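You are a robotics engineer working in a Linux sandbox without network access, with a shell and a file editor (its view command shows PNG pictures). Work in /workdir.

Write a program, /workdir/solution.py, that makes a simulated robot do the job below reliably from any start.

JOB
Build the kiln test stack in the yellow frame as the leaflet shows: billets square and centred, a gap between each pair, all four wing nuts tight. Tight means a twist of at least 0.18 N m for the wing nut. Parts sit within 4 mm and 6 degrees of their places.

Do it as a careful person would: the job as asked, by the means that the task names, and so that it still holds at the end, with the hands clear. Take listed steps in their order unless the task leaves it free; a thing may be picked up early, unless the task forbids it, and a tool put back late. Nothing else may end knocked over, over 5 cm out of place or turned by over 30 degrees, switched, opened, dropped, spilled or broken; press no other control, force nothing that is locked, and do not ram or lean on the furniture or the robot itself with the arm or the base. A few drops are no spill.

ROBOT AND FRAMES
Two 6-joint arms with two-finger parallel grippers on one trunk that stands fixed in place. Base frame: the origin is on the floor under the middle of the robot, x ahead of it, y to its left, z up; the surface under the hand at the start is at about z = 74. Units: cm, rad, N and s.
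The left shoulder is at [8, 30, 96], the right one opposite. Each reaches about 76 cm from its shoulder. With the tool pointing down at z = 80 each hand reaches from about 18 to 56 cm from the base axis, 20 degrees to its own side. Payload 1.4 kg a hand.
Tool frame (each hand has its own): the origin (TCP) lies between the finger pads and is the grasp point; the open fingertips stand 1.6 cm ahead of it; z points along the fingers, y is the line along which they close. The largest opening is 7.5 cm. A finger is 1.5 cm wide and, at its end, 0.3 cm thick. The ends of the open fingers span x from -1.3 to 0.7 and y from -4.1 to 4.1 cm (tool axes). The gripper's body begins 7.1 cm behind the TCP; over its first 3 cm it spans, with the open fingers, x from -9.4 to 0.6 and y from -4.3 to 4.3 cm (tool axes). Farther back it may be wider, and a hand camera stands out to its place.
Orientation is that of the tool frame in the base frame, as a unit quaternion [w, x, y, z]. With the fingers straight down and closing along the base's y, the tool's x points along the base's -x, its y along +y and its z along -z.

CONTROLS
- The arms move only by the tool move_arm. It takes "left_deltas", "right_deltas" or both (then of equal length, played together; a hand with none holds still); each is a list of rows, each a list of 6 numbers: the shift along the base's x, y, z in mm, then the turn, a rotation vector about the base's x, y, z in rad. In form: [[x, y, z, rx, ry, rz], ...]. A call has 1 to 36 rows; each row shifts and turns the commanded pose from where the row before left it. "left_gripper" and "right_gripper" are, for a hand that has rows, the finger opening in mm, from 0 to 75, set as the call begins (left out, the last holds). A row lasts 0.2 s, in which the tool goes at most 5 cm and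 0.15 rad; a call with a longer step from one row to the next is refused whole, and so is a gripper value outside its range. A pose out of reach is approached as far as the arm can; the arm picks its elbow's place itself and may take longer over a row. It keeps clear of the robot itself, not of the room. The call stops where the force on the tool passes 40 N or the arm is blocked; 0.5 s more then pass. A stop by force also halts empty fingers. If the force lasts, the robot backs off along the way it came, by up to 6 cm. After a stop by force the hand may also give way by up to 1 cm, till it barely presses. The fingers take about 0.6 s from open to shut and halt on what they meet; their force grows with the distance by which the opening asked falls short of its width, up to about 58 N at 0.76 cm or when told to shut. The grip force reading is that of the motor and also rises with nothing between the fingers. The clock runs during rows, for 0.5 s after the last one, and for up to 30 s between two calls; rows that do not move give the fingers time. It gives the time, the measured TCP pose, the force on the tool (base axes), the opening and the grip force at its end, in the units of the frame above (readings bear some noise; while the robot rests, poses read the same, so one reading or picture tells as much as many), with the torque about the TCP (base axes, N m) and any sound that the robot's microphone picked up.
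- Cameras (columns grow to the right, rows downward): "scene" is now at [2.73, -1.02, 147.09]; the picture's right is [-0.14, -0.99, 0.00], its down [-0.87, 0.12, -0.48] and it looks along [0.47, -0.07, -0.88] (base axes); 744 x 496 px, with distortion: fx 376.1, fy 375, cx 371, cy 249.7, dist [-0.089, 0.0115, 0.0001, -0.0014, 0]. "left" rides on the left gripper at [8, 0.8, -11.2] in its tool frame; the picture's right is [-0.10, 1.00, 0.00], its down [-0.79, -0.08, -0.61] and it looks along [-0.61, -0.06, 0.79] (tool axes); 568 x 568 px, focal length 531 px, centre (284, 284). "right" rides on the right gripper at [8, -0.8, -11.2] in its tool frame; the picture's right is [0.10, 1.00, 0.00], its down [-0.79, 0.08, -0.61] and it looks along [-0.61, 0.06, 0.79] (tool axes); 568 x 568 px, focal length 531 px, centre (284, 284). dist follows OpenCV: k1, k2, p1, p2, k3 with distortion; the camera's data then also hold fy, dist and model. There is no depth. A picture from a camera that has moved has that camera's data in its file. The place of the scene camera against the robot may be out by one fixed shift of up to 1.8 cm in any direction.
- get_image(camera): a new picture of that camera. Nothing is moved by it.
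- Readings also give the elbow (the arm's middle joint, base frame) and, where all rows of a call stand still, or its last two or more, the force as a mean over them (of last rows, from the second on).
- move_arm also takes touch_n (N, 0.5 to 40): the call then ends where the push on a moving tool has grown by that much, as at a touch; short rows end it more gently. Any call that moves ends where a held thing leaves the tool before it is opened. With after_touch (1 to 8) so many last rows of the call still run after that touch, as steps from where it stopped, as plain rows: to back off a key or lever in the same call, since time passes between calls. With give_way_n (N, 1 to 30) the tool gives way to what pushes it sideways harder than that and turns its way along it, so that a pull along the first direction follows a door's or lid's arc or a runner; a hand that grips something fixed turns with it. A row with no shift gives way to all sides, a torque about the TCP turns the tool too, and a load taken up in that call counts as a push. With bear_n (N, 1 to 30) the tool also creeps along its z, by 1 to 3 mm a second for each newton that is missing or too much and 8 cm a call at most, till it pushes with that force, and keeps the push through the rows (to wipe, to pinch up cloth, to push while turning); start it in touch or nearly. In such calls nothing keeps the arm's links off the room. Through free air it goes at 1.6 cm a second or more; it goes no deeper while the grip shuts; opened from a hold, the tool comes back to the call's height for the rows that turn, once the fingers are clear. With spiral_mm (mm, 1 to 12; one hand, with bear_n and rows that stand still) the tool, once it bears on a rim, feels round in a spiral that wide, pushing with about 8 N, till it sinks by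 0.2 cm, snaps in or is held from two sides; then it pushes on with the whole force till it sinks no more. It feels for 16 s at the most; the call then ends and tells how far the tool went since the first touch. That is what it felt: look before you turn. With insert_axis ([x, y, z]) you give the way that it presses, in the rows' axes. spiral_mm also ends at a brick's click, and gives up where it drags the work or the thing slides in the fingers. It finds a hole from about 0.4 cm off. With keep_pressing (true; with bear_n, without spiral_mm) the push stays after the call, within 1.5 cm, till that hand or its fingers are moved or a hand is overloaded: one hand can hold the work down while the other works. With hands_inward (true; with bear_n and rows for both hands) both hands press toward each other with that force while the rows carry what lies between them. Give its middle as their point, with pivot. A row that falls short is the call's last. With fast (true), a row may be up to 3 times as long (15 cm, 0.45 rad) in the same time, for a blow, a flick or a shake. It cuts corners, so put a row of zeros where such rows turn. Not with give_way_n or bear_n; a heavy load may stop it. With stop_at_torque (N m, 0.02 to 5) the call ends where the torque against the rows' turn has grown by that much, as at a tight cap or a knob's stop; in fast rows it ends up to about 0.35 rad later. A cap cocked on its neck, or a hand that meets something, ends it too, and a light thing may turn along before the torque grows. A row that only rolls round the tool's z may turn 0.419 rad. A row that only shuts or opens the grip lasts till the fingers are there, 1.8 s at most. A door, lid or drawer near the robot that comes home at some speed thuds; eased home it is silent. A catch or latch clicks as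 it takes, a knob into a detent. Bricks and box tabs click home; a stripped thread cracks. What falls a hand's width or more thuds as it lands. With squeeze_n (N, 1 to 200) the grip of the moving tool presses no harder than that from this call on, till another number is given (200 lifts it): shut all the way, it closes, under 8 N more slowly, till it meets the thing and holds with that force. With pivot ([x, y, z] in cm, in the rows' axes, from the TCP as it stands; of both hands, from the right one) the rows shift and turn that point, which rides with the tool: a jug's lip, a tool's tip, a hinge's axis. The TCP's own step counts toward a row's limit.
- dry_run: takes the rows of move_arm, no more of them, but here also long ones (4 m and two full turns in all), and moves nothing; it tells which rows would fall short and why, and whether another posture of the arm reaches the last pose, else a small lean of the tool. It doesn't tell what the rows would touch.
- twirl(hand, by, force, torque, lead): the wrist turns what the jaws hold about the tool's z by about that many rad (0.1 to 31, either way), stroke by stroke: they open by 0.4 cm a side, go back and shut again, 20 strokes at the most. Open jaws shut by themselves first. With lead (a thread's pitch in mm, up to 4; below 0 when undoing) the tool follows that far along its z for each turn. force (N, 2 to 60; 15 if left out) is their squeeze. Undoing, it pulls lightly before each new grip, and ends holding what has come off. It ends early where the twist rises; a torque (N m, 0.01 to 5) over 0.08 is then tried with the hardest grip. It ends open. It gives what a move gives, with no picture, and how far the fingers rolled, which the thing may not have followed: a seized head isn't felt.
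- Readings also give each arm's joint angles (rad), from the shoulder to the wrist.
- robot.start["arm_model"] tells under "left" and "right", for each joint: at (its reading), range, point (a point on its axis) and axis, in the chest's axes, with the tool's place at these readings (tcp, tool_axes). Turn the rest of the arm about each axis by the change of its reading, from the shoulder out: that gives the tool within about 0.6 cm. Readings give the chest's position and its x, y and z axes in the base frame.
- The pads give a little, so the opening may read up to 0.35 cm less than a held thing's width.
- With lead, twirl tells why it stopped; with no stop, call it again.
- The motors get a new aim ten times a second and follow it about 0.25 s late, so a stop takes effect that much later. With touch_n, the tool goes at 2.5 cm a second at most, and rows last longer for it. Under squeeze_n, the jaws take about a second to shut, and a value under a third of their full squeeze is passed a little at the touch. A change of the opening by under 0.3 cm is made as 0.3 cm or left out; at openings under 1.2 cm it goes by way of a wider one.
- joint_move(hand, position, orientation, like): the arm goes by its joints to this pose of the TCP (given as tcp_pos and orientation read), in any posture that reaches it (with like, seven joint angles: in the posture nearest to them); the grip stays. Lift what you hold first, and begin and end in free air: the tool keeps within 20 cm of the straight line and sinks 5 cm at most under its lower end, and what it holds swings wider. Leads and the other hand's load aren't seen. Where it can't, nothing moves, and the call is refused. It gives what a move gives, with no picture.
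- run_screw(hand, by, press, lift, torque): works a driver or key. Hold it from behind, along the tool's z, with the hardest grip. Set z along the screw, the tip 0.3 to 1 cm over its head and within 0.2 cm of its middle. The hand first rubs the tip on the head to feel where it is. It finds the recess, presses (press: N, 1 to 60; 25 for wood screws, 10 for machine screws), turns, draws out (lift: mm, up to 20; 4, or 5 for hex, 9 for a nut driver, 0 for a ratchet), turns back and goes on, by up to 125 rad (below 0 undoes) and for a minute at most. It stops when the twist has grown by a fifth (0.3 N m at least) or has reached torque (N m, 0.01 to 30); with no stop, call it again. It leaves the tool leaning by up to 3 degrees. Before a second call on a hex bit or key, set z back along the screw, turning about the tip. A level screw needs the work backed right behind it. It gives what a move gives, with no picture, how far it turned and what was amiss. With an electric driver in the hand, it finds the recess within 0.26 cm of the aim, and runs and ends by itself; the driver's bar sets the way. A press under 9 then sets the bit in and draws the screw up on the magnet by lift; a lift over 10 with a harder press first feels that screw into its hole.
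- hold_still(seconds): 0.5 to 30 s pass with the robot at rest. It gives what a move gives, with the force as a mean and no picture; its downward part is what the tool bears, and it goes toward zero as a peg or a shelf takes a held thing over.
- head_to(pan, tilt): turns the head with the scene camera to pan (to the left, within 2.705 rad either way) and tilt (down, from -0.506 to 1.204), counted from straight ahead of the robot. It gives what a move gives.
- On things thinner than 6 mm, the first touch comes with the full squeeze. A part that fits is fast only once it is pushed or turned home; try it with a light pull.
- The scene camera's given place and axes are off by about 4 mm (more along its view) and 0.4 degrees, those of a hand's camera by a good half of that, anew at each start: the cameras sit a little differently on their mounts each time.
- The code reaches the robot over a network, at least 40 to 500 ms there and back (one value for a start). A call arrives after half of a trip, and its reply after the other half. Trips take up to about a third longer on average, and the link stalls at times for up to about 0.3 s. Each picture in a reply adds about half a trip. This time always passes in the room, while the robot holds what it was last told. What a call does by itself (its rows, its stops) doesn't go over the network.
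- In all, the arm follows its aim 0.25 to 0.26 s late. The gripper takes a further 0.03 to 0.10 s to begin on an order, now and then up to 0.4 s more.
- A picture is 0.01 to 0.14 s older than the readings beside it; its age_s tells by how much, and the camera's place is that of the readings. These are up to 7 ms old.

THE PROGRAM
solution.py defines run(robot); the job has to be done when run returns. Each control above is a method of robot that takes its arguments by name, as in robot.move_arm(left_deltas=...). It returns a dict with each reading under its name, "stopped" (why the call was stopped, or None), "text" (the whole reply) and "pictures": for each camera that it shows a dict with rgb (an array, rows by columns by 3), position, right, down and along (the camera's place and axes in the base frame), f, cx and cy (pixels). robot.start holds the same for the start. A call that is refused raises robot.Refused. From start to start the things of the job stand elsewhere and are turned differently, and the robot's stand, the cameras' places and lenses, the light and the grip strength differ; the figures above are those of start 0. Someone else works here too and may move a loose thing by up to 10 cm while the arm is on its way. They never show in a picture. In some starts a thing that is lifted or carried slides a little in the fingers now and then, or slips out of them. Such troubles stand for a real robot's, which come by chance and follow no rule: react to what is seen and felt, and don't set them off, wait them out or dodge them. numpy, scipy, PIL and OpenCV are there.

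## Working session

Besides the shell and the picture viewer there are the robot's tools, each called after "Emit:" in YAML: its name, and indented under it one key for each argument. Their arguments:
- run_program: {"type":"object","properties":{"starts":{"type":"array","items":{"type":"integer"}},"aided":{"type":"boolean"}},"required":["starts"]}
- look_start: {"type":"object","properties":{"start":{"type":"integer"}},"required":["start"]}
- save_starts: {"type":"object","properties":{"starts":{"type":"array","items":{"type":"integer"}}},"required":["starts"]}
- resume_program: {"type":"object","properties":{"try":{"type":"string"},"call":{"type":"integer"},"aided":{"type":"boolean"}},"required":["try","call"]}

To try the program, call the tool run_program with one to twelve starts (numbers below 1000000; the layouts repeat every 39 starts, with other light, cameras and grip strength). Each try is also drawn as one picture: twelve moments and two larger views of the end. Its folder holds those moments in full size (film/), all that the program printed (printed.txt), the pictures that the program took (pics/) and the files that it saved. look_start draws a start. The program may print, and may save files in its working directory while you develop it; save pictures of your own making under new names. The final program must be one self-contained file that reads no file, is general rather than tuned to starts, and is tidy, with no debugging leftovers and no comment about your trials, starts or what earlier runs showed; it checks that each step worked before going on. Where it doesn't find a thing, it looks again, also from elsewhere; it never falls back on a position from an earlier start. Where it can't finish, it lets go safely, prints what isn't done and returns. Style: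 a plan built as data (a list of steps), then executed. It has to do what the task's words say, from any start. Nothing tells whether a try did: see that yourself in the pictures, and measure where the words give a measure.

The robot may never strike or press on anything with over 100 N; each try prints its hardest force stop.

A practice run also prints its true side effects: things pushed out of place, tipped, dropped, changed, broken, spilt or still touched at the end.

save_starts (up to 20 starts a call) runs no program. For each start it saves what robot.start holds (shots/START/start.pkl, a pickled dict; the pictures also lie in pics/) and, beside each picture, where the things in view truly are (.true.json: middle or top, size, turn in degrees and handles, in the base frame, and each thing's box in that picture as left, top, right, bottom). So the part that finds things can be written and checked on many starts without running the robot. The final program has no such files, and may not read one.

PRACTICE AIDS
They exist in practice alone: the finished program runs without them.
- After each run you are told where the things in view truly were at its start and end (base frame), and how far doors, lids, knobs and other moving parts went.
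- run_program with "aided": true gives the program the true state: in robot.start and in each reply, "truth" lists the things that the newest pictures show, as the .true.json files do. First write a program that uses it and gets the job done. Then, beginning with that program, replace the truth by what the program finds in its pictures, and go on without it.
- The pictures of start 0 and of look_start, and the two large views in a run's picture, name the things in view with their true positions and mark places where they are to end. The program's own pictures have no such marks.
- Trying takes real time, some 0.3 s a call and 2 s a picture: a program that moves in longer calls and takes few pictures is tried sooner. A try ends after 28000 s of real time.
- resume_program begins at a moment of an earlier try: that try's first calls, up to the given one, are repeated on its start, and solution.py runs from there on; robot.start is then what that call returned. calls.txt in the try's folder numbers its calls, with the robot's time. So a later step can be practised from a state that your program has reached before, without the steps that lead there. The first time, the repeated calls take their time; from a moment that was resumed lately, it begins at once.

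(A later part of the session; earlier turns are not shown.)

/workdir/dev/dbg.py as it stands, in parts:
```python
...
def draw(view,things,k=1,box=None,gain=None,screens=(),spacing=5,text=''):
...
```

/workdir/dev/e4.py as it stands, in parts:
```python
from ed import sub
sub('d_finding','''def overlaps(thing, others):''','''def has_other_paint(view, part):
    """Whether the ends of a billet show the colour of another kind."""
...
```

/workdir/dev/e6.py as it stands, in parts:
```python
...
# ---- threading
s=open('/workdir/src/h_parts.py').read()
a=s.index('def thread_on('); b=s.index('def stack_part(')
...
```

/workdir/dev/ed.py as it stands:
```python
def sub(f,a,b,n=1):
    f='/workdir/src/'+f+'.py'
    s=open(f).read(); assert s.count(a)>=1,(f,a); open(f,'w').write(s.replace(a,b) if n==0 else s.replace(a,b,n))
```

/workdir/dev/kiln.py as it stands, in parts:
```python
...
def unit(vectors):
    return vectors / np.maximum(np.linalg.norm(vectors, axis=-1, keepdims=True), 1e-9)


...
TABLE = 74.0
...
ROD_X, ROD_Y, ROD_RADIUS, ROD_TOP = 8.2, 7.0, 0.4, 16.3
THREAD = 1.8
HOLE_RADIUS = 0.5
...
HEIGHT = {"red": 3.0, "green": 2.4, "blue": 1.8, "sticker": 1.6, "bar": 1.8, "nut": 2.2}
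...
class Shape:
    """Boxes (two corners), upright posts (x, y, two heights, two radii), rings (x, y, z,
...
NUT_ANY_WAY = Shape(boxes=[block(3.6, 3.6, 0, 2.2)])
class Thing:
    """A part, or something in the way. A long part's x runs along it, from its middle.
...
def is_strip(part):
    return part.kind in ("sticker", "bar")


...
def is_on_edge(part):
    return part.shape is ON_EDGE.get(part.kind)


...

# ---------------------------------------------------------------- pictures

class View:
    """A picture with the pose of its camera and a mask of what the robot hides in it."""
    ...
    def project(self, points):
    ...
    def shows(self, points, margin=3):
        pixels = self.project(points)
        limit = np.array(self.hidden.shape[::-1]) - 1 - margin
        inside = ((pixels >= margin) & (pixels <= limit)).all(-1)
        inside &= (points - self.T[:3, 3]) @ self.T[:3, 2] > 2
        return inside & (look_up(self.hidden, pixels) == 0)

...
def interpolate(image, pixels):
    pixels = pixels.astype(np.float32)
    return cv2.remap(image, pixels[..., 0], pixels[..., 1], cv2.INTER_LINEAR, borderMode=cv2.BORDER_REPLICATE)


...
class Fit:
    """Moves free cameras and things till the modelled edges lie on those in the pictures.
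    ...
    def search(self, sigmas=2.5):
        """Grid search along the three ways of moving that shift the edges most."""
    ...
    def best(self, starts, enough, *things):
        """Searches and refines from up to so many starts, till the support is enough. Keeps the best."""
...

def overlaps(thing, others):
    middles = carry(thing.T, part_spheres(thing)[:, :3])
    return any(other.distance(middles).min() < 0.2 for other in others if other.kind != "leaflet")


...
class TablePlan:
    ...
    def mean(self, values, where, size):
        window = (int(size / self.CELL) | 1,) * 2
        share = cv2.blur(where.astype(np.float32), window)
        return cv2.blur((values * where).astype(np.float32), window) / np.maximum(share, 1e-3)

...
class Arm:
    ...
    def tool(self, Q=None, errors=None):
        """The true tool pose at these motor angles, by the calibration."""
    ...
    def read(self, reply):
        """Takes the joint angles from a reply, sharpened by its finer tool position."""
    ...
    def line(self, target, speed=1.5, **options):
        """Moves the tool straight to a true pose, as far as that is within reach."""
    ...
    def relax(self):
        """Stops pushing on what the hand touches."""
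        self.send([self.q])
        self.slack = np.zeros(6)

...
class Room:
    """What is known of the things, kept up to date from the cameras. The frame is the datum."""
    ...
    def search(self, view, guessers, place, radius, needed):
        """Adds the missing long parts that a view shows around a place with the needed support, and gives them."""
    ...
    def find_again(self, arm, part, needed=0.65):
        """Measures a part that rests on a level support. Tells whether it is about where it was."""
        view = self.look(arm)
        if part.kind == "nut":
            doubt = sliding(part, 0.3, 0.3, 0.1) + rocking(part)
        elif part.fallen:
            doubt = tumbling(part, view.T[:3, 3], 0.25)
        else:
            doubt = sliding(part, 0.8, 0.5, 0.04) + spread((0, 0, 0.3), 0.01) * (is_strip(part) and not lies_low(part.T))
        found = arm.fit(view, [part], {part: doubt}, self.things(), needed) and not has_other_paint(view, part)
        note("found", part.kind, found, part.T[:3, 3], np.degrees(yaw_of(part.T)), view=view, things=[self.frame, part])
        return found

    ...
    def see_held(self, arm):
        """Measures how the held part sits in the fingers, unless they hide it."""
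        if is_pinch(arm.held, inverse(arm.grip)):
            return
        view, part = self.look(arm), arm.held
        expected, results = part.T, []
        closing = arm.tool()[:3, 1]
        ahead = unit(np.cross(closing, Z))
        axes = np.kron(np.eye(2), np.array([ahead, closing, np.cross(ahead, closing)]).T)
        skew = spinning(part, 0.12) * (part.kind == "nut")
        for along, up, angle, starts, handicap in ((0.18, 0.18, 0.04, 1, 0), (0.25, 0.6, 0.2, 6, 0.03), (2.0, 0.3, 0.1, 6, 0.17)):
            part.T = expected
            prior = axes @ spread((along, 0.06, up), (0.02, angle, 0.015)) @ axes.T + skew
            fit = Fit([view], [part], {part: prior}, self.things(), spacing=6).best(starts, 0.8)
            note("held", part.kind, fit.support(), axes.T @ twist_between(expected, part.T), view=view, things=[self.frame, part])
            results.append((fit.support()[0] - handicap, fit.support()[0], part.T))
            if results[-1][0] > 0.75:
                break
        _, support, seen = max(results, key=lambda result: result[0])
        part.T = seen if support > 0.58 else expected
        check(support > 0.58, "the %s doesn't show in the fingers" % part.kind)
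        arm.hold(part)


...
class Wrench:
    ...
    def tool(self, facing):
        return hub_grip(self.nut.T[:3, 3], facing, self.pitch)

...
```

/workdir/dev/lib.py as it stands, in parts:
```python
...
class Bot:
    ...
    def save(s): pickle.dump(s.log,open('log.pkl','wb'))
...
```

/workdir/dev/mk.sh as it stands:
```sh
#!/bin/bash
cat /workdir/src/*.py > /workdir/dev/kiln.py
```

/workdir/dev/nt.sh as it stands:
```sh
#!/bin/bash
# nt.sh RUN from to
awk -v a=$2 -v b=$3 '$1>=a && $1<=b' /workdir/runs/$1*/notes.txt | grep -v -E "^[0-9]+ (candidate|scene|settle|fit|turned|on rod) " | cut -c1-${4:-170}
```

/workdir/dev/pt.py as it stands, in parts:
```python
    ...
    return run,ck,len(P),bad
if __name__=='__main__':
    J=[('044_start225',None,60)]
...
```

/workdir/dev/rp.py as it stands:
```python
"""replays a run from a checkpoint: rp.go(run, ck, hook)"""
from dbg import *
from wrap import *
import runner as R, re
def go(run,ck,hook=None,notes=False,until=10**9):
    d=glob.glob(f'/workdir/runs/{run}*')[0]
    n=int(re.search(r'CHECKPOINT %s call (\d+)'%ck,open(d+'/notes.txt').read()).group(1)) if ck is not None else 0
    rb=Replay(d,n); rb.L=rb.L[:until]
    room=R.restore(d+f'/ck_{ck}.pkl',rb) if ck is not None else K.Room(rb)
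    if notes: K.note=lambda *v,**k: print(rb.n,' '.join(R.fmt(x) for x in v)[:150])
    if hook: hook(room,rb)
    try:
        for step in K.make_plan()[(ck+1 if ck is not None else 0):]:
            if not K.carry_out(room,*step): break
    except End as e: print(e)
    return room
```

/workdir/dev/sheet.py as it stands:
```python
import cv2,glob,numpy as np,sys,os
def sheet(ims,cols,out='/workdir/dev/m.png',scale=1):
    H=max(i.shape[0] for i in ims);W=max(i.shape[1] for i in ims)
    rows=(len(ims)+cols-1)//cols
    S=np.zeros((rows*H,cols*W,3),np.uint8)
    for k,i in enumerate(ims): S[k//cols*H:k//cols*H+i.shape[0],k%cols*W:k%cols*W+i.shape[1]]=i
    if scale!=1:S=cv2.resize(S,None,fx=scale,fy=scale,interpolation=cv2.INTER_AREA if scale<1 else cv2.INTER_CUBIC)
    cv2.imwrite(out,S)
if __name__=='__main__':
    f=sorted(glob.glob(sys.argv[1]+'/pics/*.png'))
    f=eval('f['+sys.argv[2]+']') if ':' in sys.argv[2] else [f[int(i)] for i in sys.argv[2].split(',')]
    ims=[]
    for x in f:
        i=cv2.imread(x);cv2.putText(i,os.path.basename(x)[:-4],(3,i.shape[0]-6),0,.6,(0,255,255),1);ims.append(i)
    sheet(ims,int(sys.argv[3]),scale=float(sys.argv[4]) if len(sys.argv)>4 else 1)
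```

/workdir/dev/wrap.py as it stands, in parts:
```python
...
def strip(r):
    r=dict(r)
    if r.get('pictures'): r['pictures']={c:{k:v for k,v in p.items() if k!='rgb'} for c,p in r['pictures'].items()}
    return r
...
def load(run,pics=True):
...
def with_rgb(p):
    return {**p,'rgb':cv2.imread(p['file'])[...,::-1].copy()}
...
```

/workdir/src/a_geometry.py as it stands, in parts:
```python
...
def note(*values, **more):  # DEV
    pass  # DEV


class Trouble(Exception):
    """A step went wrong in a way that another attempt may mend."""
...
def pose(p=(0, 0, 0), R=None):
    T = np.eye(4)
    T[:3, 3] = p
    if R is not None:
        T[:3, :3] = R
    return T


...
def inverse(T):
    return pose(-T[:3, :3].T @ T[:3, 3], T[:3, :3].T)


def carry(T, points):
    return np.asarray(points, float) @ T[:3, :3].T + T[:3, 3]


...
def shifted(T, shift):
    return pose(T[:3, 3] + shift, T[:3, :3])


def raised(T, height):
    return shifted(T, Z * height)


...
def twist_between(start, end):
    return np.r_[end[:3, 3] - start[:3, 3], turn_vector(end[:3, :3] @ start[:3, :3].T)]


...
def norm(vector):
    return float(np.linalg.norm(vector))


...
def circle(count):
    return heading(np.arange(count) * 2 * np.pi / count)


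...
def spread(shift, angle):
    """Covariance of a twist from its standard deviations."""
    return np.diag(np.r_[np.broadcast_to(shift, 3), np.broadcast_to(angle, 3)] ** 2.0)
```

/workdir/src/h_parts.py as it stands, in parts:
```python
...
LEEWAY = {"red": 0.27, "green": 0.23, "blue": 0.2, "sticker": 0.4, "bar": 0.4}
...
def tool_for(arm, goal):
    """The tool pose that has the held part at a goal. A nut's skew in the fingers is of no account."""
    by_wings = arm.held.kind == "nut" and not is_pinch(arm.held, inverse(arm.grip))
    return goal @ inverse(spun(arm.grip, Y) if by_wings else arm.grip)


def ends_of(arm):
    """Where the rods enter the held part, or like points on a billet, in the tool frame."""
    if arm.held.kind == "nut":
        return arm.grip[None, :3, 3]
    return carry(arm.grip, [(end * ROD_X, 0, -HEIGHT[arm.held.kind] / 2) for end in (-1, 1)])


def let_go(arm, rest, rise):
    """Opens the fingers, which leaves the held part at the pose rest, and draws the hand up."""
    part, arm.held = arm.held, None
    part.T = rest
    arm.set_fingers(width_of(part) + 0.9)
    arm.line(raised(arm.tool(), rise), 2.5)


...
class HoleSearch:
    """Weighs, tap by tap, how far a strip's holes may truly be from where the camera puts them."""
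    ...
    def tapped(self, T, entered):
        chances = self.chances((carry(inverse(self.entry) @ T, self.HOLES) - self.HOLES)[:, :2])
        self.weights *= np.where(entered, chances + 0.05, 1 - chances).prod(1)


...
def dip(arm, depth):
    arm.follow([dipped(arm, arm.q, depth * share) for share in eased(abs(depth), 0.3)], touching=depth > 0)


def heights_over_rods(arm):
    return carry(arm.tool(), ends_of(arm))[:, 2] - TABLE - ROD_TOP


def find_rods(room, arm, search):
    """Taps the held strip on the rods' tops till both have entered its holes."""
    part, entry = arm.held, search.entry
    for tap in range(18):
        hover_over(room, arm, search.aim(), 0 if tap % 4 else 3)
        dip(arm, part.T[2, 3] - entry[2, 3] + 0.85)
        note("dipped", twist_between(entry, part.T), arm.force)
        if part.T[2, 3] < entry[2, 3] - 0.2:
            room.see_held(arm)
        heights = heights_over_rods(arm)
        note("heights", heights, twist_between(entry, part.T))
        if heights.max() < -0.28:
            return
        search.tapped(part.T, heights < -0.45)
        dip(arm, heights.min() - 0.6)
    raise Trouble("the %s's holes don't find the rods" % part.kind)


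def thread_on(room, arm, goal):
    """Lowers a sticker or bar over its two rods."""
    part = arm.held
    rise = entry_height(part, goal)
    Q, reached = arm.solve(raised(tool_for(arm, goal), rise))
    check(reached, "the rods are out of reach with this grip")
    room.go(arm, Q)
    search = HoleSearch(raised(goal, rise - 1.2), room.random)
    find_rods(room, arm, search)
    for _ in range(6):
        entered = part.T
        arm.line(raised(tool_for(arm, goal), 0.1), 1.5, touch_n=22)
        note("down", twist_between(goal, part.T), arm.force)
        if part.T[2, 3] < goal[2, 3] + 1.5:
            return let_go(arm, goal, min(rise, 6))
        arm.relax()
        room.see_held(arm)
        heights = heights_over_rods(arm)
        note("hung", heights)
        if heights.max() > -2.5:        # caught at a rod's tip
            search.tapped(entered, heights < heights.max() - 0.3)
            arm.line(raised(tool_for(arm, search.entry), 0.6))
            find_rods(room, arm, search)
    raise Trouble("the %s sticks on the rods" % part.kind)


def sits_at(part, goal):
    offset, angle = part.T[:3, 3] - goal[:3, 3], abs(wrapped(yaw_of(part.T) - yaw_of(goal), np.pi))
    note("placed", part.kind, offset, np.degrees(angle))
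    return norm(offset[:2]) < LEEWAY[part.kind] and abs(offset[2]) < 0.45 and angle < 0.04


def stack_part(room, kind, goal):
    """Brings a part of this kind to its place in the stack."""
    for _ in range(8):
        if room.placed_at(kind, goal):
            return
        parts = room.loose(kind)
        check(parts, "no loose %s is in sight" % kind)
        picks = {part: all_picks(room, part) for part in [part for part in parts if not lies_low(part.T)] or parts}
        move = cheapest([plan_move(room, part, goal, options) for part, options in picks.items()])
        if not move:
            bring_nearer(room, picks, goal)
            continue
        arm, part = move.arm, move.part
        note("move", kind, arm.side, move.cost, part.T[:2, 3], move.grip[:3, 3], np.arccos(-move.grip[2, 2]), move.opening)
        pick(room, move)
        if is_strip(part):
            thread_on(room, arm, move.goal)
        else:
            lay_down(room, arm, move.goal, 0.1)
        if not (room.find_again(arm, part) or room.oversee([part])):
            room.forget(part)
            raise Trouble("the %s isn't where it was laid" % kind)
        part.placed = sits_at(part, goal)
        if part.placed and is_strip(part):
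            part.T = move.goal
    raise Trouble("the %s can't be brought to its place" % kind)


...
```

```bash
cd /workdir/dev; cat > /tmp/s.py <<'E'
import pickle,numpy as np
R=pickle.load(open('ms.pkl','rb'))
g=[];
for run,n,kind,res in R:
    res=np.array(res); near=np.abs(res[:,1])<0.15
    if not near.any(): print('nonear',run,n,kind,res[:,:2].round(2).tolist()); continue
    a=res[near][res[near,0].argmax()]
    if (~near).any():
        b=res[~near][res[~near,0].argmax()]
        g.append((b[0]-a[0],b[2]-a[2],kind=='bar'))
        if b[0]-a[0]>-0.012 or b[2]>a[2]-2: print(run[4:],n,kind,a.round(2),b.round(2))
g=np.array(g)
for k in (0,1): print(k,np.percentile(g[g[:,2]==k][:,:2],[1,10,50,90,99],axis=0).T.round(2))
E
python /tmp/s.py | cut -c1-170 | awk 'NR<=70'
```

```text
start219 145 sticker [ 0.88  0.   24.   30.  ] [ 0.86 -0.26 23.   31.  ]
start219 152 sticker [ 0.85  0.   23.   30.  ] [ 0.86  0.23 24.   31.  ]
start219 162 sticker [ 0.85  0.   23.   31.  ] [ 0.88  0.17 26.   31.  ]
start219 280 sticker [ 0.92  0.   35.   41.  ] [ 0.95 -0.88 32.   34.  ]
start219 282 sticker [ 0.89  0.   32.   41.  ] [ 0.92 -0.75 29.   34.  ]
start219 286 sticker [ 0.9  0.  34.  41. ] [ 0.89 -0.32 27.   33.  ]
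start219 312 sticker [ 0.89  0.   51.   56.  ] [ 0.91  0.22 47.   51.  ]
start219 426 bar [ 0.87  0.   35.   41.  ] [ 0.87 -0.81 28.   34.  ]
start219 453 bar [ 0.89  0.   29.   41.  ] [ 0.89 -0.36 29.   39.  ]
start220 146 sticker [0.83 0.   6.   6.  ] [ 0.99 -1.13 11.   11.  ]
start220 148 sticker [ 0.8  0.  17.  27. ] [ 0.98 -0.64 25.   26.  ]
start220 151 sticker [ 0.86  0.   21.   27.  ] [ 0.98 -0.61 24.   25.  ]
start220 177 sticker [ 0.92  0.   22.   27.  ] [ 0.98 -0.42 26.   26.  ]
start220 243 sticker [ 0.91  0.   33.   39.  ] [ 0.93 -0.95 29.   34.  ]
start220 245 sticker [ 0.81  0.   32.   39.  ] [ 0.83 -0.87 29.   34.  ]
start220 285 sticker [ 0.92  0.   26.   31.  ] [ 0.9  -0.67 25.   31.  ]
start220 287 sticker [ 0.92  0.   26.   31.  ] [ 0.91  0.16 23.   31.  ]
start220 289 sticker [ 0.92  0.   26.   31.  ] [ 0.91 -0.34 25.   29.  ]
start220 304 sticker [ 0.9  0.  32.  39. ] [ 0.89 -0.84 27.   33.  ]
start220 306 sticker [ 0.91  0.   33.   39.  ] [ 0.9  -0.74 29.   33.  ]
start220 313 sticker [ 0.9  0.  33.  39. ] [ 0.91 -0.84 28.   34.  ]
start221 107 sticker [ 0.92  0.   35.   41.  ] [ 0.91 -1.13 28.   34.  ]
start221 109 sticker [ 0.9  0.  34.  41. ] [ 0.92 -0.71 29.   36.  ]
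start221 111 sticker [ 0.93  0.   35.   41.  ] [ 0.94 -0.78 30.   34.  ]
start221 227 sticker [ 0.89  0.   34.   41.  ] [ 0.9  -1.07 23.   33.  ]
start221 229 sticker [ 0.88  0.   30.   41.  ] [ 0.87 -0.39 28.   36.  ]
start222 77 sticker [ 0.94  0.   28.   31.  ] [ 0.92  0.55 27.   33.  ]
start222 79 sticker [ 0.8   0.05 24.   31.  ] [ 0.81 -0.41 26.   32.  ]
start222 82 sticker [ 0.75  0.   24.   31.  ] [ 0.75 -0.45 24.   32.  ]
start222 90 sticker [ 0.76  0.06 25.   31.  ] [ 0.78 -0.45 26.   32.  ]
start222 101 sticker [ 9.3e-01 -1.0e-02  2.9e+01  3.2e+01] [ 0.91 -0.54 31.   35.  ]
start222 103 sticker [ 0.89  0.   27.   32.  ] [ 0.88 -0.29 29.   38.  ]
start222 106 sticker [ 0.84  0.   25.   32.  ] [ 0.85 -0.29 25.   32.  ]
start222 108 sticker [ 0.88  0.   26.   32.  ] [ 0.85  0.3  25.   31.  ]
start222 226 sticker [ 0.93  0.   33.   39.  ] [ 0.92 -0.88 31.   35.  ]
start222 228 sticker [ 0.73  0.   24.   39.  ] [ 0.73 -0.9  23.   35.  ]
start222 233 sticker [ 0.8  0.  30.  39. ] [ 0.82 -0.75 25.   35.  ]
start222 247 sticker [ 0.92  0.   33.   39.  ] [ 0.93 -0.88 30.   35.  ]
start222 249 sticker [ 0.9  0.  31.  39. ] [ 0.9  -0.87 26.   35.  ]
start222 252 sticker [ 0.89  0.   30.   39.  ] [ 0.88 -0.38 29.   37.  ]
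start222 341 bar [ 0.9 -0.1 49.  63. ] [ 0.9  -0.17 49.   63.  ]
start222 354 bar [ 0.87  0.   26.   39.  ] [ 0.93 -0.31 30.   39.  ]
start222 356 bar [ 0.87  0.   25.   39.  ] [ 0.93 -0.3  31.   39.  ]
start223 96 sticker [ 0.98  0.   32.   32.  ] [ 0.97 -0.16 29.   32.  ]
start223 101 sticker [9.7e-01 1.0e-02 3.2e+01 3.2e+01] [ 0.99 -0.41 29.   30.  ]
start223 104 sticker [9.9e-01 2.0e-02 3.1e+01 3.2e+01] [ 0.98 -0.4  27.   30.  ]
start223 116 sticker [ 0.94  0.   26.   29.  ] [ 0.94 -0.59 24.   27.  ]
start223 118 sticker [ 0.92  0.   24.   29.  ] [ 0.92 -0.75 23.   31.  ]
start223 122 sticker [ 0.92  0.   23.   29.  ] [ 0.93 -0.38 24.   27.  ]
start223 214 sticker [ 9.2e-01 -1.0e-02  3.4e+01  3.9e+01] [ 0.91 -0.5  27.   33.  ]
start223 223 sticker [ 0.85  0.   28.   39.  ] [ 0.87 -0.39 24.   34.  ]
start223 238 sticker [ 0.92  0.   32.   35.  ] [ 0.94 -0.41 29.   33.  ]
start223 240 sticker [ 0.9  0.  31.  35. ] [ 0.94 -0.26 28.   32.  ]
start223 244 sticker [ 0.92  0.   33.   35.  ] [ 0.93 -0.43 27.   33.  ]
start223 246 sticker [ 0.92  0.   33.   35.  ] [ 0.93 -0.25 30.   32.  ]
start223 316 bar [ 0.92  0.   28.   35.  ] [ 0.97 -0.32 36.   37.  ]
start223 318 bar [ 0.92  0.   29.   37.  ] [ 0.99 -0.33 36.   37.  ]
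start223 324 bar [ 0.93  0.   31.   37.  ] [ 0.98 -0.32 35.   37.  ]
start223 343 bar [ 0.91  0.   29.   38.  ] [ 0.96 -0.31 34.   37.  ]
start223 345 bar [ 0.9  0.  30.  38. ] [ 0.97 -0.34 34.   37.  ]
start223 366 bar [ 0.9  0.  30.  40. ] [ 0.94 -0.45 31.   37.  ]
start223 369 bar [ 0.89  0.   28.   38.  ] [ 0.95 -0.36 34.   37.  ]
start223 390 bar [ 0.91  0.   32.   38.  ] [ 0.95 -0.98 29.   32.  ]
start223 392 bar [ 0.91  0.   30.   38.  ] [ 0.95 -0.39 32.   37.  ]
start223 408 bar [ 0.92  0.   31.   37.  ] [ 0.95 -0.43 30.   35.  ]
start224 82 sticker [ 0.91  0.   29.   38.  ] [ 0.96 -0.67 30.   33.  ]
start224 84 sticker [ 0.88  0.   27.   38.  ] [ 0.93 -0.67 30.   33.  ]
start224 91 sticker [ 0.91  0.   30.   38.  ] [ 0.96 -0.35 28.   31.  ]
start224 94 sticker [ 0.91  0.   28.   38.  ] [ 0.93 -0.37 28.   31.  ]
start224 96 sticker [ 0.94  0.   30.   32.  ] [ 0.93 -0.2  28.   31.  ]
```

```bash
cd /workdir/dev; cat > ms.py <<'E'
import sys,pickle,copy,io,contextlib
from rp import *
import multiprocessing as mp
def job(a):
    run,ck=a
    out=[]; grp=[0]
    orig=K.Room.see_held; fr=K.find_rods; pk=K.pick
    def sh(self,arm):
        if K.is_strip(arm.held):
            look=self.look; box=[]
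            def lk(arm):
                v=look(arm); box.append((v,arm.held.T.copy())); return v
            self.look=lk
            try: orig(self,arm)
            finally: del self.look
            view,expected=box[0]; part=arm.held
            pic=self.robot.L[self.robot.n-1][3]['pictures'][arm.side]
            out.append(dict(t='held',run=run,n=self.robot.n,grp=(run,ck,grp[0]),kind=part.kind,pic=pic,T=view.T.copy(),hidden=np.packbits(view.hidden),tool=arm.tool(),expected=expected,chosen=part.T.copy(),
                 things=[(t.kind,t.T.copy(),t.shape.boxes if t.kind=='leaflet' else None) for t in self.things(part)]))
        else: orig(self,arm)
    def fr2(room,arm,search):
        fr(room,arm,search)
        out.append(dict(t='in',run=run,n=room.robot.n,grp=(run,ck,grp[0]),tool=arm.tool(),entry=search.entry,part=arm.held.T.copy()))
    def pk2(room,move):
        grp[0]+=1; pk(room,move)
    K.Room.see_held=sh; K.find_rods=fr2; K.pick=pk2
    d=glob.glob(f'/workdir/runs/{run}*')[0]
    m=re.search(r'CHECKPOINT %s call (\d+)'%(ck+1),open(d+'/notes.txt').read())
    n0=int(re.search(r'CHECKPOINT %s call (\d+)'%ck,open(d+'/notes.txt').read()).group(1))
    try:
        with contextlib.redirect_stdout(io.StringIO()): go(run,ck,until=int(m.group(1)) if m else n0+100)
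    except Exception as e: print(run,ck,repr(e))
    K.Room.see_held=orig; K.find_rods=fr; K.pick=pk
    return out
if __name__=='__main__':
    cv2.setNumThreads(1)
    jobs=[(os.path.basename(d),ck) for d in sorted(glob.glob('/workdir/runs/04[45]_*')) for ck in (3,4,8,9,13,14) if os.path.exists(d+f'/ck_{ck}.pkl')]
    with mp.Pool(os.cpu_count()) as p: R_=sum(p.map(job,jobs,1),[])
    pickle.dump(R_,open('held.pkl','wb')); print(len(R_))
E
time OMP_NUM_THREADS=1 OPENBLAS_NUM_THREADS=1 python ms.py 2>&1 | tail
```

```text
851
real	4m44.783s
user	9m5.183s
sys	0m15.291s
```

```bash
cd /workdir/dev; cat > hd.py <<'E'
from dbg import *
from wrap import with_rgb
import os
REC=pickle.load(open('/workdir/dev/held.pkl','rb'))
def make(r):
    v=View(with_rgb(r['pic'])); v.T=r['T'].copy(); v.hidden=np.unpackbits(r['hidden'])[:568*568].reshape(568,568)
    things=[Thing(k,T,Shape(boxes=b) if b is not None else (NUT_ANY_WAY if k=='nut' else None)) for k,T,b in r['things']]
    return v,Thing(r['kind'],r['chosen'].copy()),things
def axes_of(r):
    closing = r['tool'][:3, 1]; ahead = unit(np.cross(closing, Z))
    return ahead,np.kron(np.eye(2), np.array([ahead, closing, np.cross(ahead, closing)]).T)
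def get(s,n): return [r for r in REC if r['t']=='held' and r['run'].endswith(str(s)) and r['n']==n][0]
def entered(r):
    e=[x for x in REC if x['t']=='in' and x['grp']==r['grp'] and x['n']>=r['n']]
    return e[0] if e else None
E
cat > /tmp/v.py <<'E'
from hd import *
ims=[]
for s,n in ((223,316),(220,148),(219,280),(224,82),(222,354),(235,416)):
    r=get(s,n); v,p,th=make(r); ahead,axes=axes_of(r); e=entered(r)
    off=(e['part'][:3,3]-e['entry'][:3,3])@ahead if e else 9
    ims.append(draw(v,[p],screens=th,text=f'{s} {n} in at {off:.2f}'))
cv2.imwrite('m.png',np.vstack([np.hstack(ims[:3]),np.hstack(ims[3:])]))
E
PYTHONPATH=.:$PYTHONPATH python /tmp/v.py
```

```text
(no output)
```

View /workdir/dev/m.png

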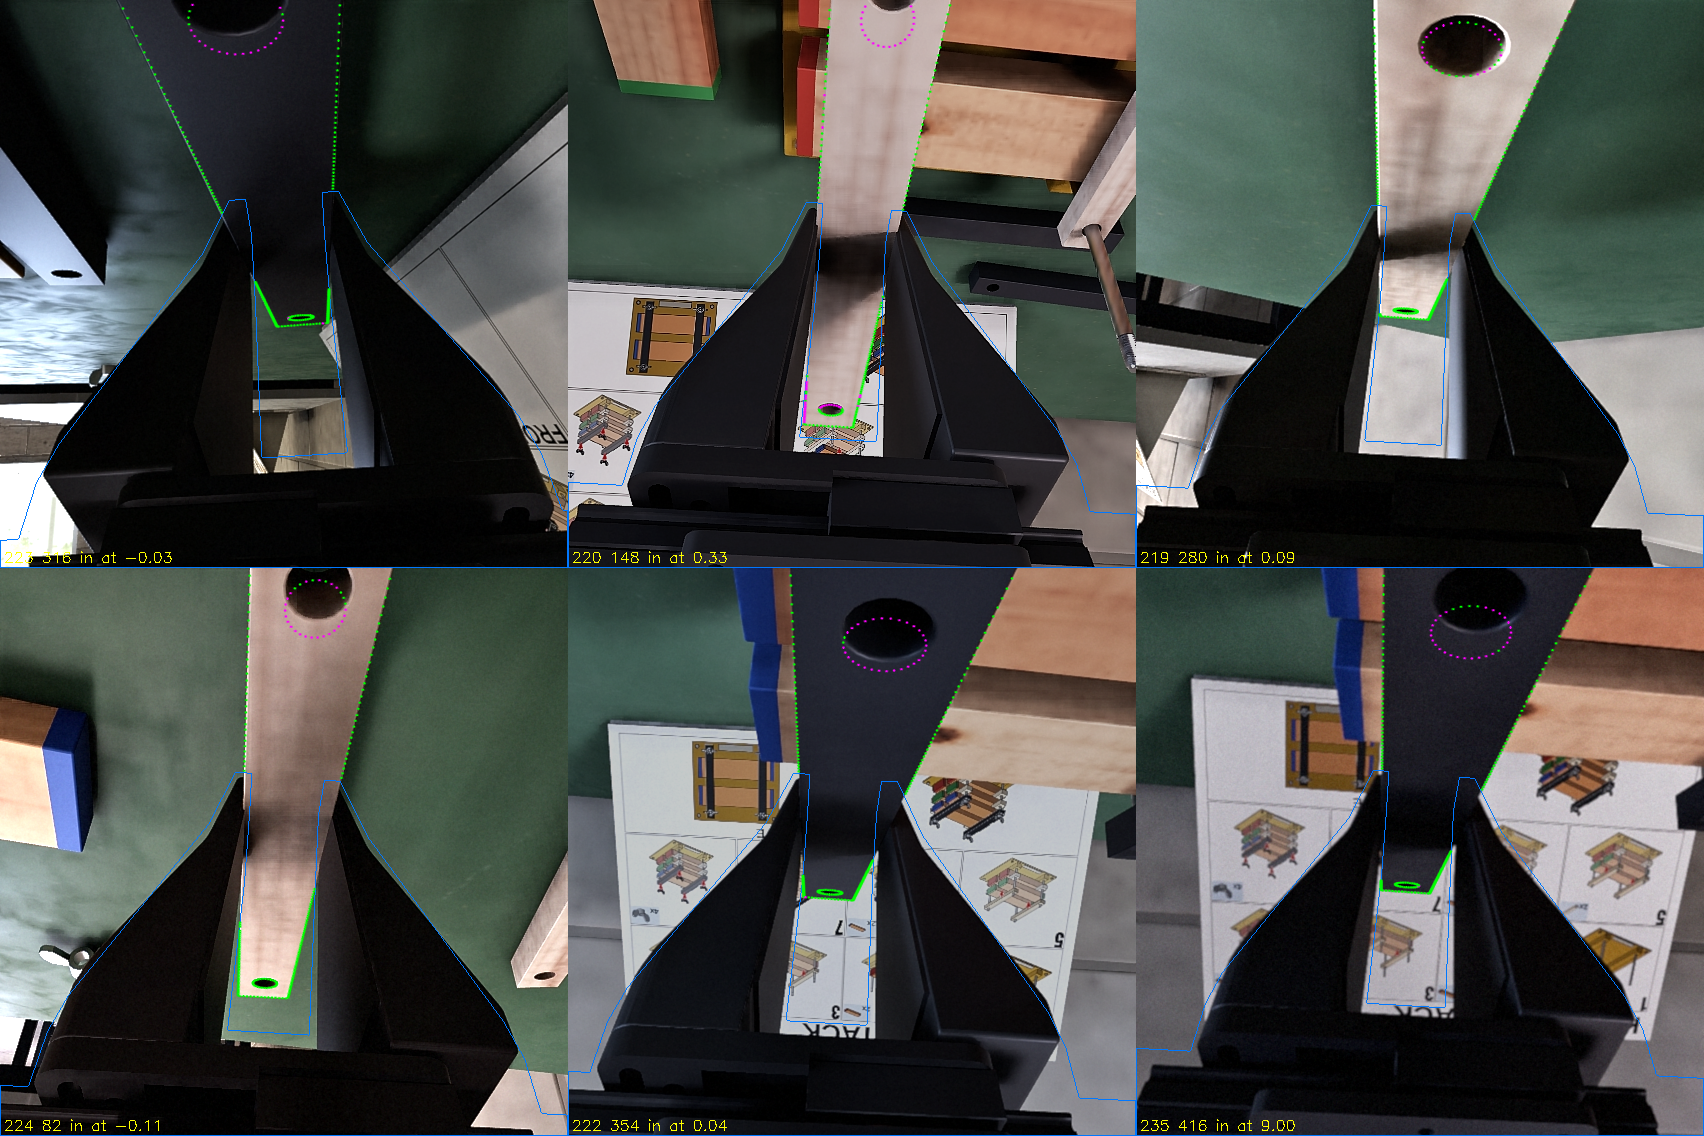

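```bash
cd /workdir/dev; grep -n "def circle" -A4 ../src/a_geometry.py; cat > /tmp/v.py <<'E'
from hd import *
def scan(view, strip):
    shifts = np.arange(-1.5, 1.51, 0.03)
    hole = (np.sign(carry(inverse(strip.T), view.T[:3, 3])[0]) * ROD_X, 0, HEIGHT[strip.kind] / 2)
    inner, outer = (carry(strip.T, hole + shifts[:, None, None] * X + radius * circle(24)) for radius in (0.4, 0.64))
    inside, outside = (interpolate(view.smooth, view.project(ring)).mean(2) + 0.1 * view.floor for ring in (inner, outer))
    scores = (np.clip(np.log(outside / inside) / 0.35, -1, 1) * view.shows(outer, 1) * view.shows(inner,1)).mean(1)
    scores = np.convolve(scores,np.ones(5)/5,'same')
    return shifts,scores,view.shows(outer,1).mean(1)
out=[]
for r in REC:
    if r['t']!='held': continue
    v,p,th=make(r); e=entered(r); ahead,_=axes_of(r); sg=np.sign(ahead@p.T[:3,0])
    sh,sc,vis=scan(v,p); i=sc.argmax()
    tr=np.nan
    if e:
        P=e['tool']@inverse(r['tool'])@r['chosen']; tr=(e['entry'][:3,3]-P[:3,3])@P[:3,0]*sg
    out.append((int(r['run'][-3:]),r['n'],r['kind']=='bar',sh[i]*sg,sc[i],sc[50],vis[i],vis[50],tr))
out=np.array(out,float); np.save('/tmp/o.npy',out)
import matplotlib
E
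PYTHONPATH=.:$PYTHONPATH python /tmp/v.py 2>&1 | tail -1; cat > /tmp/w.py <<'E'
import numpy as np
o=np.load('/tmp/o.npy'); np.set_printoptions(precision=2,suppress=True,linewidth=170)
for bar in (0,1):
  for lo,hi in ((-1,0.12),(0.12,0.2),(0.2,0.3),(0.3,0.45),(0.45,0.7),(0.7,2)):
    m=(o[:,2]==bar)&(o[:,4]>lo)&(o[:,4]<=hi); t=m&np.isfinite(o[:,8])
    if t.any(): print(bar,lo,hi,m.sum(),'moved>0.15:',(np.abs(o[m,3])>0.15).sum(),'truth before',np.percentile(o[t,8],[2,10,50,90,98]),'after',np.percentile(o[t,8]-o[t,3],[2,10,50,90,98]))
E
python /tmp/w.py
```

```text
118:def circle(count):
119-    return heading(np.arange(count) * 2 * np.pi / count)
120-
121-
122-def cross_matrix(v):
ModuleNotFoundError: No module named 'matplotlib'
0 0.2 0.3 3 moved>0.15: 3 truth before [-0.58 -0.56 -0.48 -0.39 -0.37] after [0.03 0.03 0.05 0.05 0.05]
0 0.3 0.45 1 moved>0.15: 0 truth before [-0.73 -0.73 -0.73 -0.73 -0.73] after [-0.76 -0.76 -0.76 -0.76 -0.76]
0 0.45 0.7 8 moved>0.15: 2 truth before [-0.24 -0.08  0.02  0.18  0.32] after [-0.01 -0.01 -0.    0.1   0.18]
0 0.7 2 441 moved>0.15: 17 truth before [-0.12 -0.06  0.05  0.13  0.41] after [-0.13 -0.09  0.02  0.11  0.17]
1 -1 0.12 9 moved>0.15: 9 truth before [-0.13 -0.13 -0.03  0.02  0.06] after [1.37 1.37 1.47 1.52 1.56]
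1 0.3 0.45 2 moved>0.15: 2 truth before [-0.24 -0.23 -0.23 -0.22 -0.22] after [0.11 0.11 0.12 0.12 0.12]
1 0.45 0.7 8 moved>0.15: 8 truth before [-0.36 -0.29 -0.22 -0.19 -0.17] after [-0.02  0.06  0.14  0.15  0.15]
1 0.7 2 228 moved>0.15: 31 truth before [-0.18 -0.08  0.04  0.12  0.14] after [-0.1  -0.04  0.07  0.14  0.18]
```

```bash
cd /workdir/dev; python - <<'E'
from ed import sub
sub('h_parts','''def heights_over_rods(arm):
    return carry(arm.tool(), ends_of(arm))[:, 2] - TABLE - ROD_TOP


def find_rods(room, arm, search):
    """Taps the held strip on the rods' tops till both have entered its holes."""
''','''def heights_over(arm, T):
    """How far the held strip's ends are above where they would be at this pose."""
    return carry(arm.tool(), ends_of(arm))[:, 2] + HEIGHT[arm.held.kind] / 2 - T[2, 3]


def find_rods(room, arm, search):
    """Taps the held strip on the rods till both of its holes have gone past the search's entry."""
''')
sub('h_parts','''        heights = heights_over_rods(arm)
        note("heights", heights, twist_between(entry, part.T))
        if heights.max() < -0.28:
            return
        search.tapped(part.T, heights < -0.45)
''','''        heights = heights_over(arm, entry)
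        note("heights", heights, twist_between(entry, part.T))
        through = heights.max() < -0.28
        search.tapped(part.T, through | (heights < -0.45))
        if through:
            return
''')
s=open('/workdir/src/h_parts.py').read()
a=s.index('    search = HoleSearch(raised(goal, rise - 1.2), room.random)'); b=s.index('    raise Trouble("the %s sticks on the rods"')
s=s[:a]+'''    search = HoleSearch(raised(goal, rise - 1.2), room.random)
    find_rods(room, arm, search)
    shoulder = search.entry = raised(search.entry, -THREAD)
    for _ in range(6):
        arm.line(raised(tool_for(arm, goal), 0.1), 1.5, touch_n=22)
        note("down", twist_between(goal, part.T), arm.force)
        if part.T[2, 3] < goal[2, 3] + 1.5 and heights_over(arm, shoulder).max() < -0.45:
            return let_go(arm, goal, min(rise, 6))
        arm.relax()
        room.see_held(arm)
        heights = heights_over(arm, shoulder)
        note("hung", heights)
        if heights.max() > -0.45:
            search.tapped(part.T, heights < -0.45)
            dip(arm, heights.min() - 0.6)
            find_rods(room, arm, search)
'''+s[b:]
s=s.replace('"""Lowers a sticker or bar over its two rods."""','"""Lowers a sticker or bar over its two rods. It may catch again on the shoulders where their threads end."""')
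open('/workdir/src/h_parts.py','w').write(s)
sub('h_parts','''    return norm(offset[:2]) < LEEWAY[part.kind] and''','''    if is_strip(part):
        offset[:2] *= (0.5, 1)      # the camera is least sure along it, where the rods hold it anyway
    return norm(offset[:2]) < LEEWAY[part.kind] and''')
sub('g_scene','spread((0, 0, 0.3), 0.01) * (is_strip','spread((0, 0, 0.6), 0.01) * (is_strip')
sub('g_scene','''            fit = Fit([view], [part], {part: prior}, self.things(), spacing=6).best(starts, 0.8)
''','''            fit = Fit([view], [part], {part: prior}, self.things(), spacing=6).best(starts, 0.8)
            if slide_to_hole(view, part):
                fit = Fit([view], [part], {part: prior}, self.things(), spacing=6).best(1, 0.8)
''')
sub('d_finding','''def overlaps(thing, others):''','''def slide_to_hole(view, part):
    """Slides a strip along itself till its nearer hole lies on the dark spot that shows there. Tells whether it had to."""
    if not is_strip(part) or is_on_edge(part):
        return False
    shifts = np.arange(-2.4, 2.41, 0.03)
    hole = (np.sign(carry(inverse(part.T), view.T[:3, 3])[0]) * ROD_X, 0, HEIGHT[part.kind] / 2)
    rings = carry(part.T, hole + shifts[:, None, None] * X + np.multiply.outer((0.8, 1.28), HOLE_RADIUS * circle(24))[:, None])
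    inside, outside = (interpolate(view.smooth, view.project(ring)).mean(2) + 0.1 * view.floor for ring in rings)
    darkness = np.clip(np.log(outside / inside) / 0.35, -1, 1) * view.shows(rings, 1).all(0)
    scores = np.convolve(darkness.mean(1), np.ones(5) / 5, "same")
    shift = shifts[scores.argmax()]
    note("hole", scores.max(), shift)
    found = scores.max() > 0.22 + 0.15 * abs(shift) and abs(shift) > 0.1
    if found:
        part.T = shifted(part.T, shift * part.T[:3, 0])
    return found


def overlaps(thing, others):''')
E
bash mk.sh; grep -n "def carry" -A4 ../src/a_geometry.py
cat > /tmp/v.py <<'E'
from hd import *
import types
cv2.setNumThreads(1)
out=[]
for r in REC:
    if r['t']!='held': continue
    v,p,th=make(r); e=entered(r); ahead,_=axes_of(r); sg=np.sign(ahead@p.T[:3,0])
    p.T=r['expected']; log=[]
    K.note=lambda *a,**k: log.append(a)
    room=types.SimpleNamespace(look=lambda arm:v,things=lambda:th)
    arm=types.SimpleNamespace(held=p,grip=inverse(r['tool'])@p.T,tool=lambda:r['tool'],hold=lambda p:None)
    try: Room.see_held(room,arm)
    except Trouble as t: print(r['run'],r['n'],t); continue
    tr=[np.nan]*2
    if e:
        tr=[(e['entry'][:3,3]-P[:3,3])@P[:3,0]*sg for P in (e['tool']@inverse(r['tool'])@T for T in (r['chosen'],p.T))]
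    h=[l for l in log if l[0]=='hole'][-1]; s=[l for l in log if l[0]=='held']
    out.append((int(r['run'][-3:]),r['n'],r['kind']=='bar',h[1],h[2]*sg,(p.T[:3,3]-r['chosen'][:3,3])@ahead,s[-1][2][0],len(s),*tr))
out=np.array(out,float); np.save('/tmp/o.npy',out)
t=np.isfinite(out[:,8]); print(len(out),np.percentile(out[t,8:],[0,1,10,50,90,99,100],axis=0).T)
print(out[(np.abs(out[:,9])>0.2)|(out[:,7]>1)|(out[:,3]<0.45)])
E
time PYTHONPATH=.:$PYTHONPATH python /tmp/v.py 2>&1 | tail -60
```

```text
57:def carry(T, points):
58-    return np.asarray(points, float) @ T[:3, :3].T + T[:3, 3]
59-
60-
61-def lowest_of(T, points):
Traceback (most recent call last):
  File "/tmp/v.py", line 12, in <module>
    try: Room.see_held(room,arm)
         ~~~~~~~~~~~~~^^^^^^^^^^
  File "/workdir/dev/kiln.py", line 1591, in see_held
    note("held", part.kind, fit.support(), axes.T @ twist_between(expected, part.T), view=view, things=[self.frame, part])
                                                                                                        ^^^^^^^^^^
AttributeError: 'types.SimpleNamespace' object has no attribute 'frame'
real	0m0.492s
user	0m0.709s
sys	0m0.081s
```

```bash
cd /workdir/dev; sed -i 's/things=lambda:th)/things=lambda:th,frame=None)/' /tmp/v.py; time PYTHONPATH=.:$PYTHONPATH python /tmp/v.py 2>&1 | tail -60
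```

```text
700 [[-0.73 -0.32 -0.08  0.04  0.13  0.55  0.74]
 [-0.73 -0.13 -0.05  0.05  0.12  0.16  0.21]]
[[220.   146.     0.     0.35   0.03   0.     0.83   1.    -0.73  -0.73]
 [220.   148.     0.     0.24  -0.63   0.     0.8    1.    -0.58  -0.58]
 [220.   151.     0.     0.23  -0.51   0.     0.86   1.    -0.48  -0.48]
 [220.   177.     0.     0.29  -0.42  -0.43   0.97   1.    -0.37   0.07]
 [222.    90.     0.     0.98   0.03   0.     0.77   3.     0.09   0.09]
 [222.   228.     0.     1.    -0.03   0.     0.73   3.     0.07   0.07]
 [222.   231.     0.     1.    -0.03   0.     0.74   3.     0.07   0.07]
 [223.   318.     1.     0.41  -0.36  -0.33   0.99   1.    -0.24   0.1 ]
 [223.   324.     1.     0.42  -0.33  -0.32   0.98   1.    -0.22   0.1 ]
 [223.   366.     1.     0.52  -0.39  -0.45   0.94   1.    -0.25   0.21]
 [226.    88.     0.     0.99   0.03   0.     0.74   3.     0.06   0.06]
 [226.    96.     0.     1.     0.06   0.     0.69   3.     0.02   0.02]
 [226.   109.     0.     1.     0.78   0.69   0.93   2.     0.71   0.01]
 [226.   279.     0.     1.    -0.03   0.     0.64   3.     0.01   0.01]
 [226.   286.     0.     1.    -0.03   0.     0.65   3.     0.02   0.02]
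 [226.   294.     0.     1.    -0.03   0.     0.64   3.     0.02   0.02]
 [226.   404.     1.     0.    -2.4    0.     0.98   1.     0.     0.  ]
 [226.   406.     1.     0.    -2.4    0.     0.99   1.    -0.03  -0.03]
 [226.   411.     1.     0.    -2.4    0.     0.99   1.    -0.03  -0.03]
 [226.   413.     1.     0.    -2.4    0.     0.99   1.    -0.01  -0.01]
 [230.   171.     0.     1.     0.03   0.     0.74   3.     0.14   0.14]
 [231.   388.     1.     0.24   2.34   0.     0.99   1.     0.07   0.07]
 [231.   390.     1.     0.    -2.4    0.     1.     1.    -0.08  -0.08]
 [231.   397.     1.     0.     2.01   0.     0.97   1.    -0.13  -0.13]
 [231.   399.     1.     0.    -2.4    0.     0.95   1.    -0.13  -0.13]
 [232.   211.     0.     0.83   0.09   0.     0.88   1.     0.21   0.21]
 [233.   335.     1.     1.     0.09   0.     0.62   3.    -0.29  -0.29]
 [236.   375.     1.     0.77  -1.95  -1.95   0.88   2.      nan    nan]]
real	0m53.677s
user	1m44.651s
sys	0m1.265s
```

```bash
cd /workdir/dev; python - <<'E'
from ed import sub
sub('d_finding','0.22 + 0.15 * abs(shift)','0.13 + 0.12 * abs(shift)')
E
bash mk.sh; bash nt.sh 045_start231 0 2000 150 | grep -B8 -A6 "don't sit square" ; grep -B12 -A3 "don't sit square" ../runs/045_start232/notes.txt | cut -c1-170
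```

```text
734 AUDIT 23 True [-0.12 -6.95 -0.03] [-0.09 6.88 0.14] [-3.83 0.13 0.05] [3.61 -0.08 -0.14]
734 CHECKPOINT 23 call 734 t 1626.30
734 STEP 24 tighten a wing nut
734 wrench right 0.50 0 -67.02 180.00 0.13
773 AUDIT 24 True [-0.12 -6.99 0.17] [-0.11 6.86 -0.02] [-3.82 0.09 0.12] [3.63 -0.09 0.01]
773 CHECKPOINT 24 call 773 t 1700.00
773 STEP 25 tighten a wing nut
773 wrench right 1.16 0.15 -69.24 180.00 0.13
790 TROUBLE tighten a wing nut the fingers don't sit square on the wing nut
795 survey () <161>
795 wrench right 1.36 0.15 -69.24 180.00 0.13
839 AUDIT 25 True [-0.10 -7.08 -0.48] [-0.10 6.85 0.00] [-3.82 0.09 0.13] [3.57 -0.11 -0.29]
839 CHECKPOINT 25 call 839 t 1818.30
839 STEP 26 tighten a wing nut
839 wrench right 0.50 0 -46.98 180.00 0.13
1136 turned 15.30 [0.08 -0.04 0.04 | 0.1 0.0 0.7] 1.47 [0.30 -1.30 0.60] M 0.10 h -0.03 2560.10 
1137 turned 13.81 [0.04 -0.10 0.05 | 0.4 0.4 0.6] 1.47 [-4.50 0.30 -0.60] M 0.19 h -0.03 2561.70 
1139 fit left (nut frame bar bar) 0.96 106 1.11 [-0.02 0.02 -0.00 | -0.0 0.1 -0.0]
1139 on rod True 0.45 [0.05 0.01 -0.03] 125.65 expected -0.04 102.80 <195>
1142 settle 2 0.37
1143 turned 1.13 [0.05 0.16 0.26 | 0.3 -0.6 0.0] 3.85 [2.00 -1.90 2.20] M 0.12 h -0.04 2572.20 
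1144 turned 6.06 [0.06 0.13 0.24 | 0.5 -1.2 0.8] 3.85 [2.20 -3.10 2.50] M 0.19 h -0.04 2573.60 
1145 turned 5.82 [0.07 0.14 0.23 | 0.4 -0.9 1.1] 3.85 [-0.20 -2.60 2.30] M 0.21 h -0.04 2575.10 
1146 turned 5.22 [0.07 0.10 0.22 | 0.2 -0.9 1.7] 3.85 [0.50 -0.80 2.70] M 0.23 h -0.04 2576.60 
1147 turned 5.48 [0.18 0.13 0.15 | -0.2 -1.1 1.4] 3.85 [-2.50 0.00 5.10] M 0.24 h -0.04 2578.00 
1148 turned 5.96 [0.32 0.08 0.22 | 0.1 -1.1 0.9] 3.78 [0.40 0.10 2.50] M 0.02 h -0.05 2579.50 
1149 turned 9.60 [0.84 -1.14 0.55 | -1.1 -3.4 -2.7] 0.94 [3.30 -0.30 -2.00] M -0.25 h -0.05 2581.60 stop
1149 TROUBLE tighten a wing nut the fingers don't sit square on the wing nut
1155 scene (0.95 233)
1155 survey () <196>
1155 wrench left 11.84 0.80 -77.85 90.00 0.26
```

```bash
cd /workdir/dev; grep -B8 -A4 -E "stopped on its way" ../runs/045_start264/notes.txt | grep -v candidate | cut -c1-170; cat > /tmp/t.py <<'E'
from wrap import *
s,L=load('045_start264')
for n,name,k,r,t in L[:80]:
    if name=='move_arm' and (r['stopped'] or 'out of reach' in r['text']): print(n,r['text'][:500]); side='left' if 'left_deltas' in k else 'right'; print(r[side+'_tcp_pos'],r[side+'_joint angles'])
E
PYTHONPATH=.:$PYTHONPATH python /tmp/t.py
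```

```text
56 paint blue [28.00 21.90] 18 0.00 0.00 18.00
56 paint blue [26.86 -39.56] 9 0.00 0.00 9.00
56 paint green [24.59 -22.22] 9 0.00 9.00 0.00
56 paint green [24.67 29.16] 9 0.00 9.00 0.00
56 paint red [21.52 -29.04] 9 9.00 0.00 0.00
56 survey ((sticker [40.50 -29.50] 90) (sticker [58.90 29.00] 171) (sticker [57.80 -36.00] 121) (sticker [41.90 36.70] 92) (blue [28.00 21.90] -2) (blue [26.90 -39.60] -1
57 TROUBLE lay a red billet the arm was stopped on its way
62 scene (0.94 586)
57 time: 144.2
left_tcp_pos: [7.68, 54.45, 97.96]
left_orientation: [0.0, -0.682, 0.731, -0.006]
left_force: [-0.4, 0.9, 0.0]
left_ft_torque: [-0.01, 0.03, 0.0]
left_width: 1.46
left_finger_force: 0.1
left_joint angles: [-1.506, 0.07, 0.0, 1.756, 1.323, 1.562, -0.007]
left_elbow: [6.21, 33.81, 122.32]
right_tcp_pos: [17.2, -30.0, 94.49]
right_orientation: [0.019, 0.046, 0.999, 0.011]
right_force: [0.0, 0.2, 0.7]
right_ft_torque: [0.01, 0.03, 0.02]
right_width: 7.47
right_finger_force: 0.1
right_joi
[17.2, -30.0, 94.49] [-0.049, -0.494, 0.0, 2.328, 1.271, 1.548, 0.044]
```

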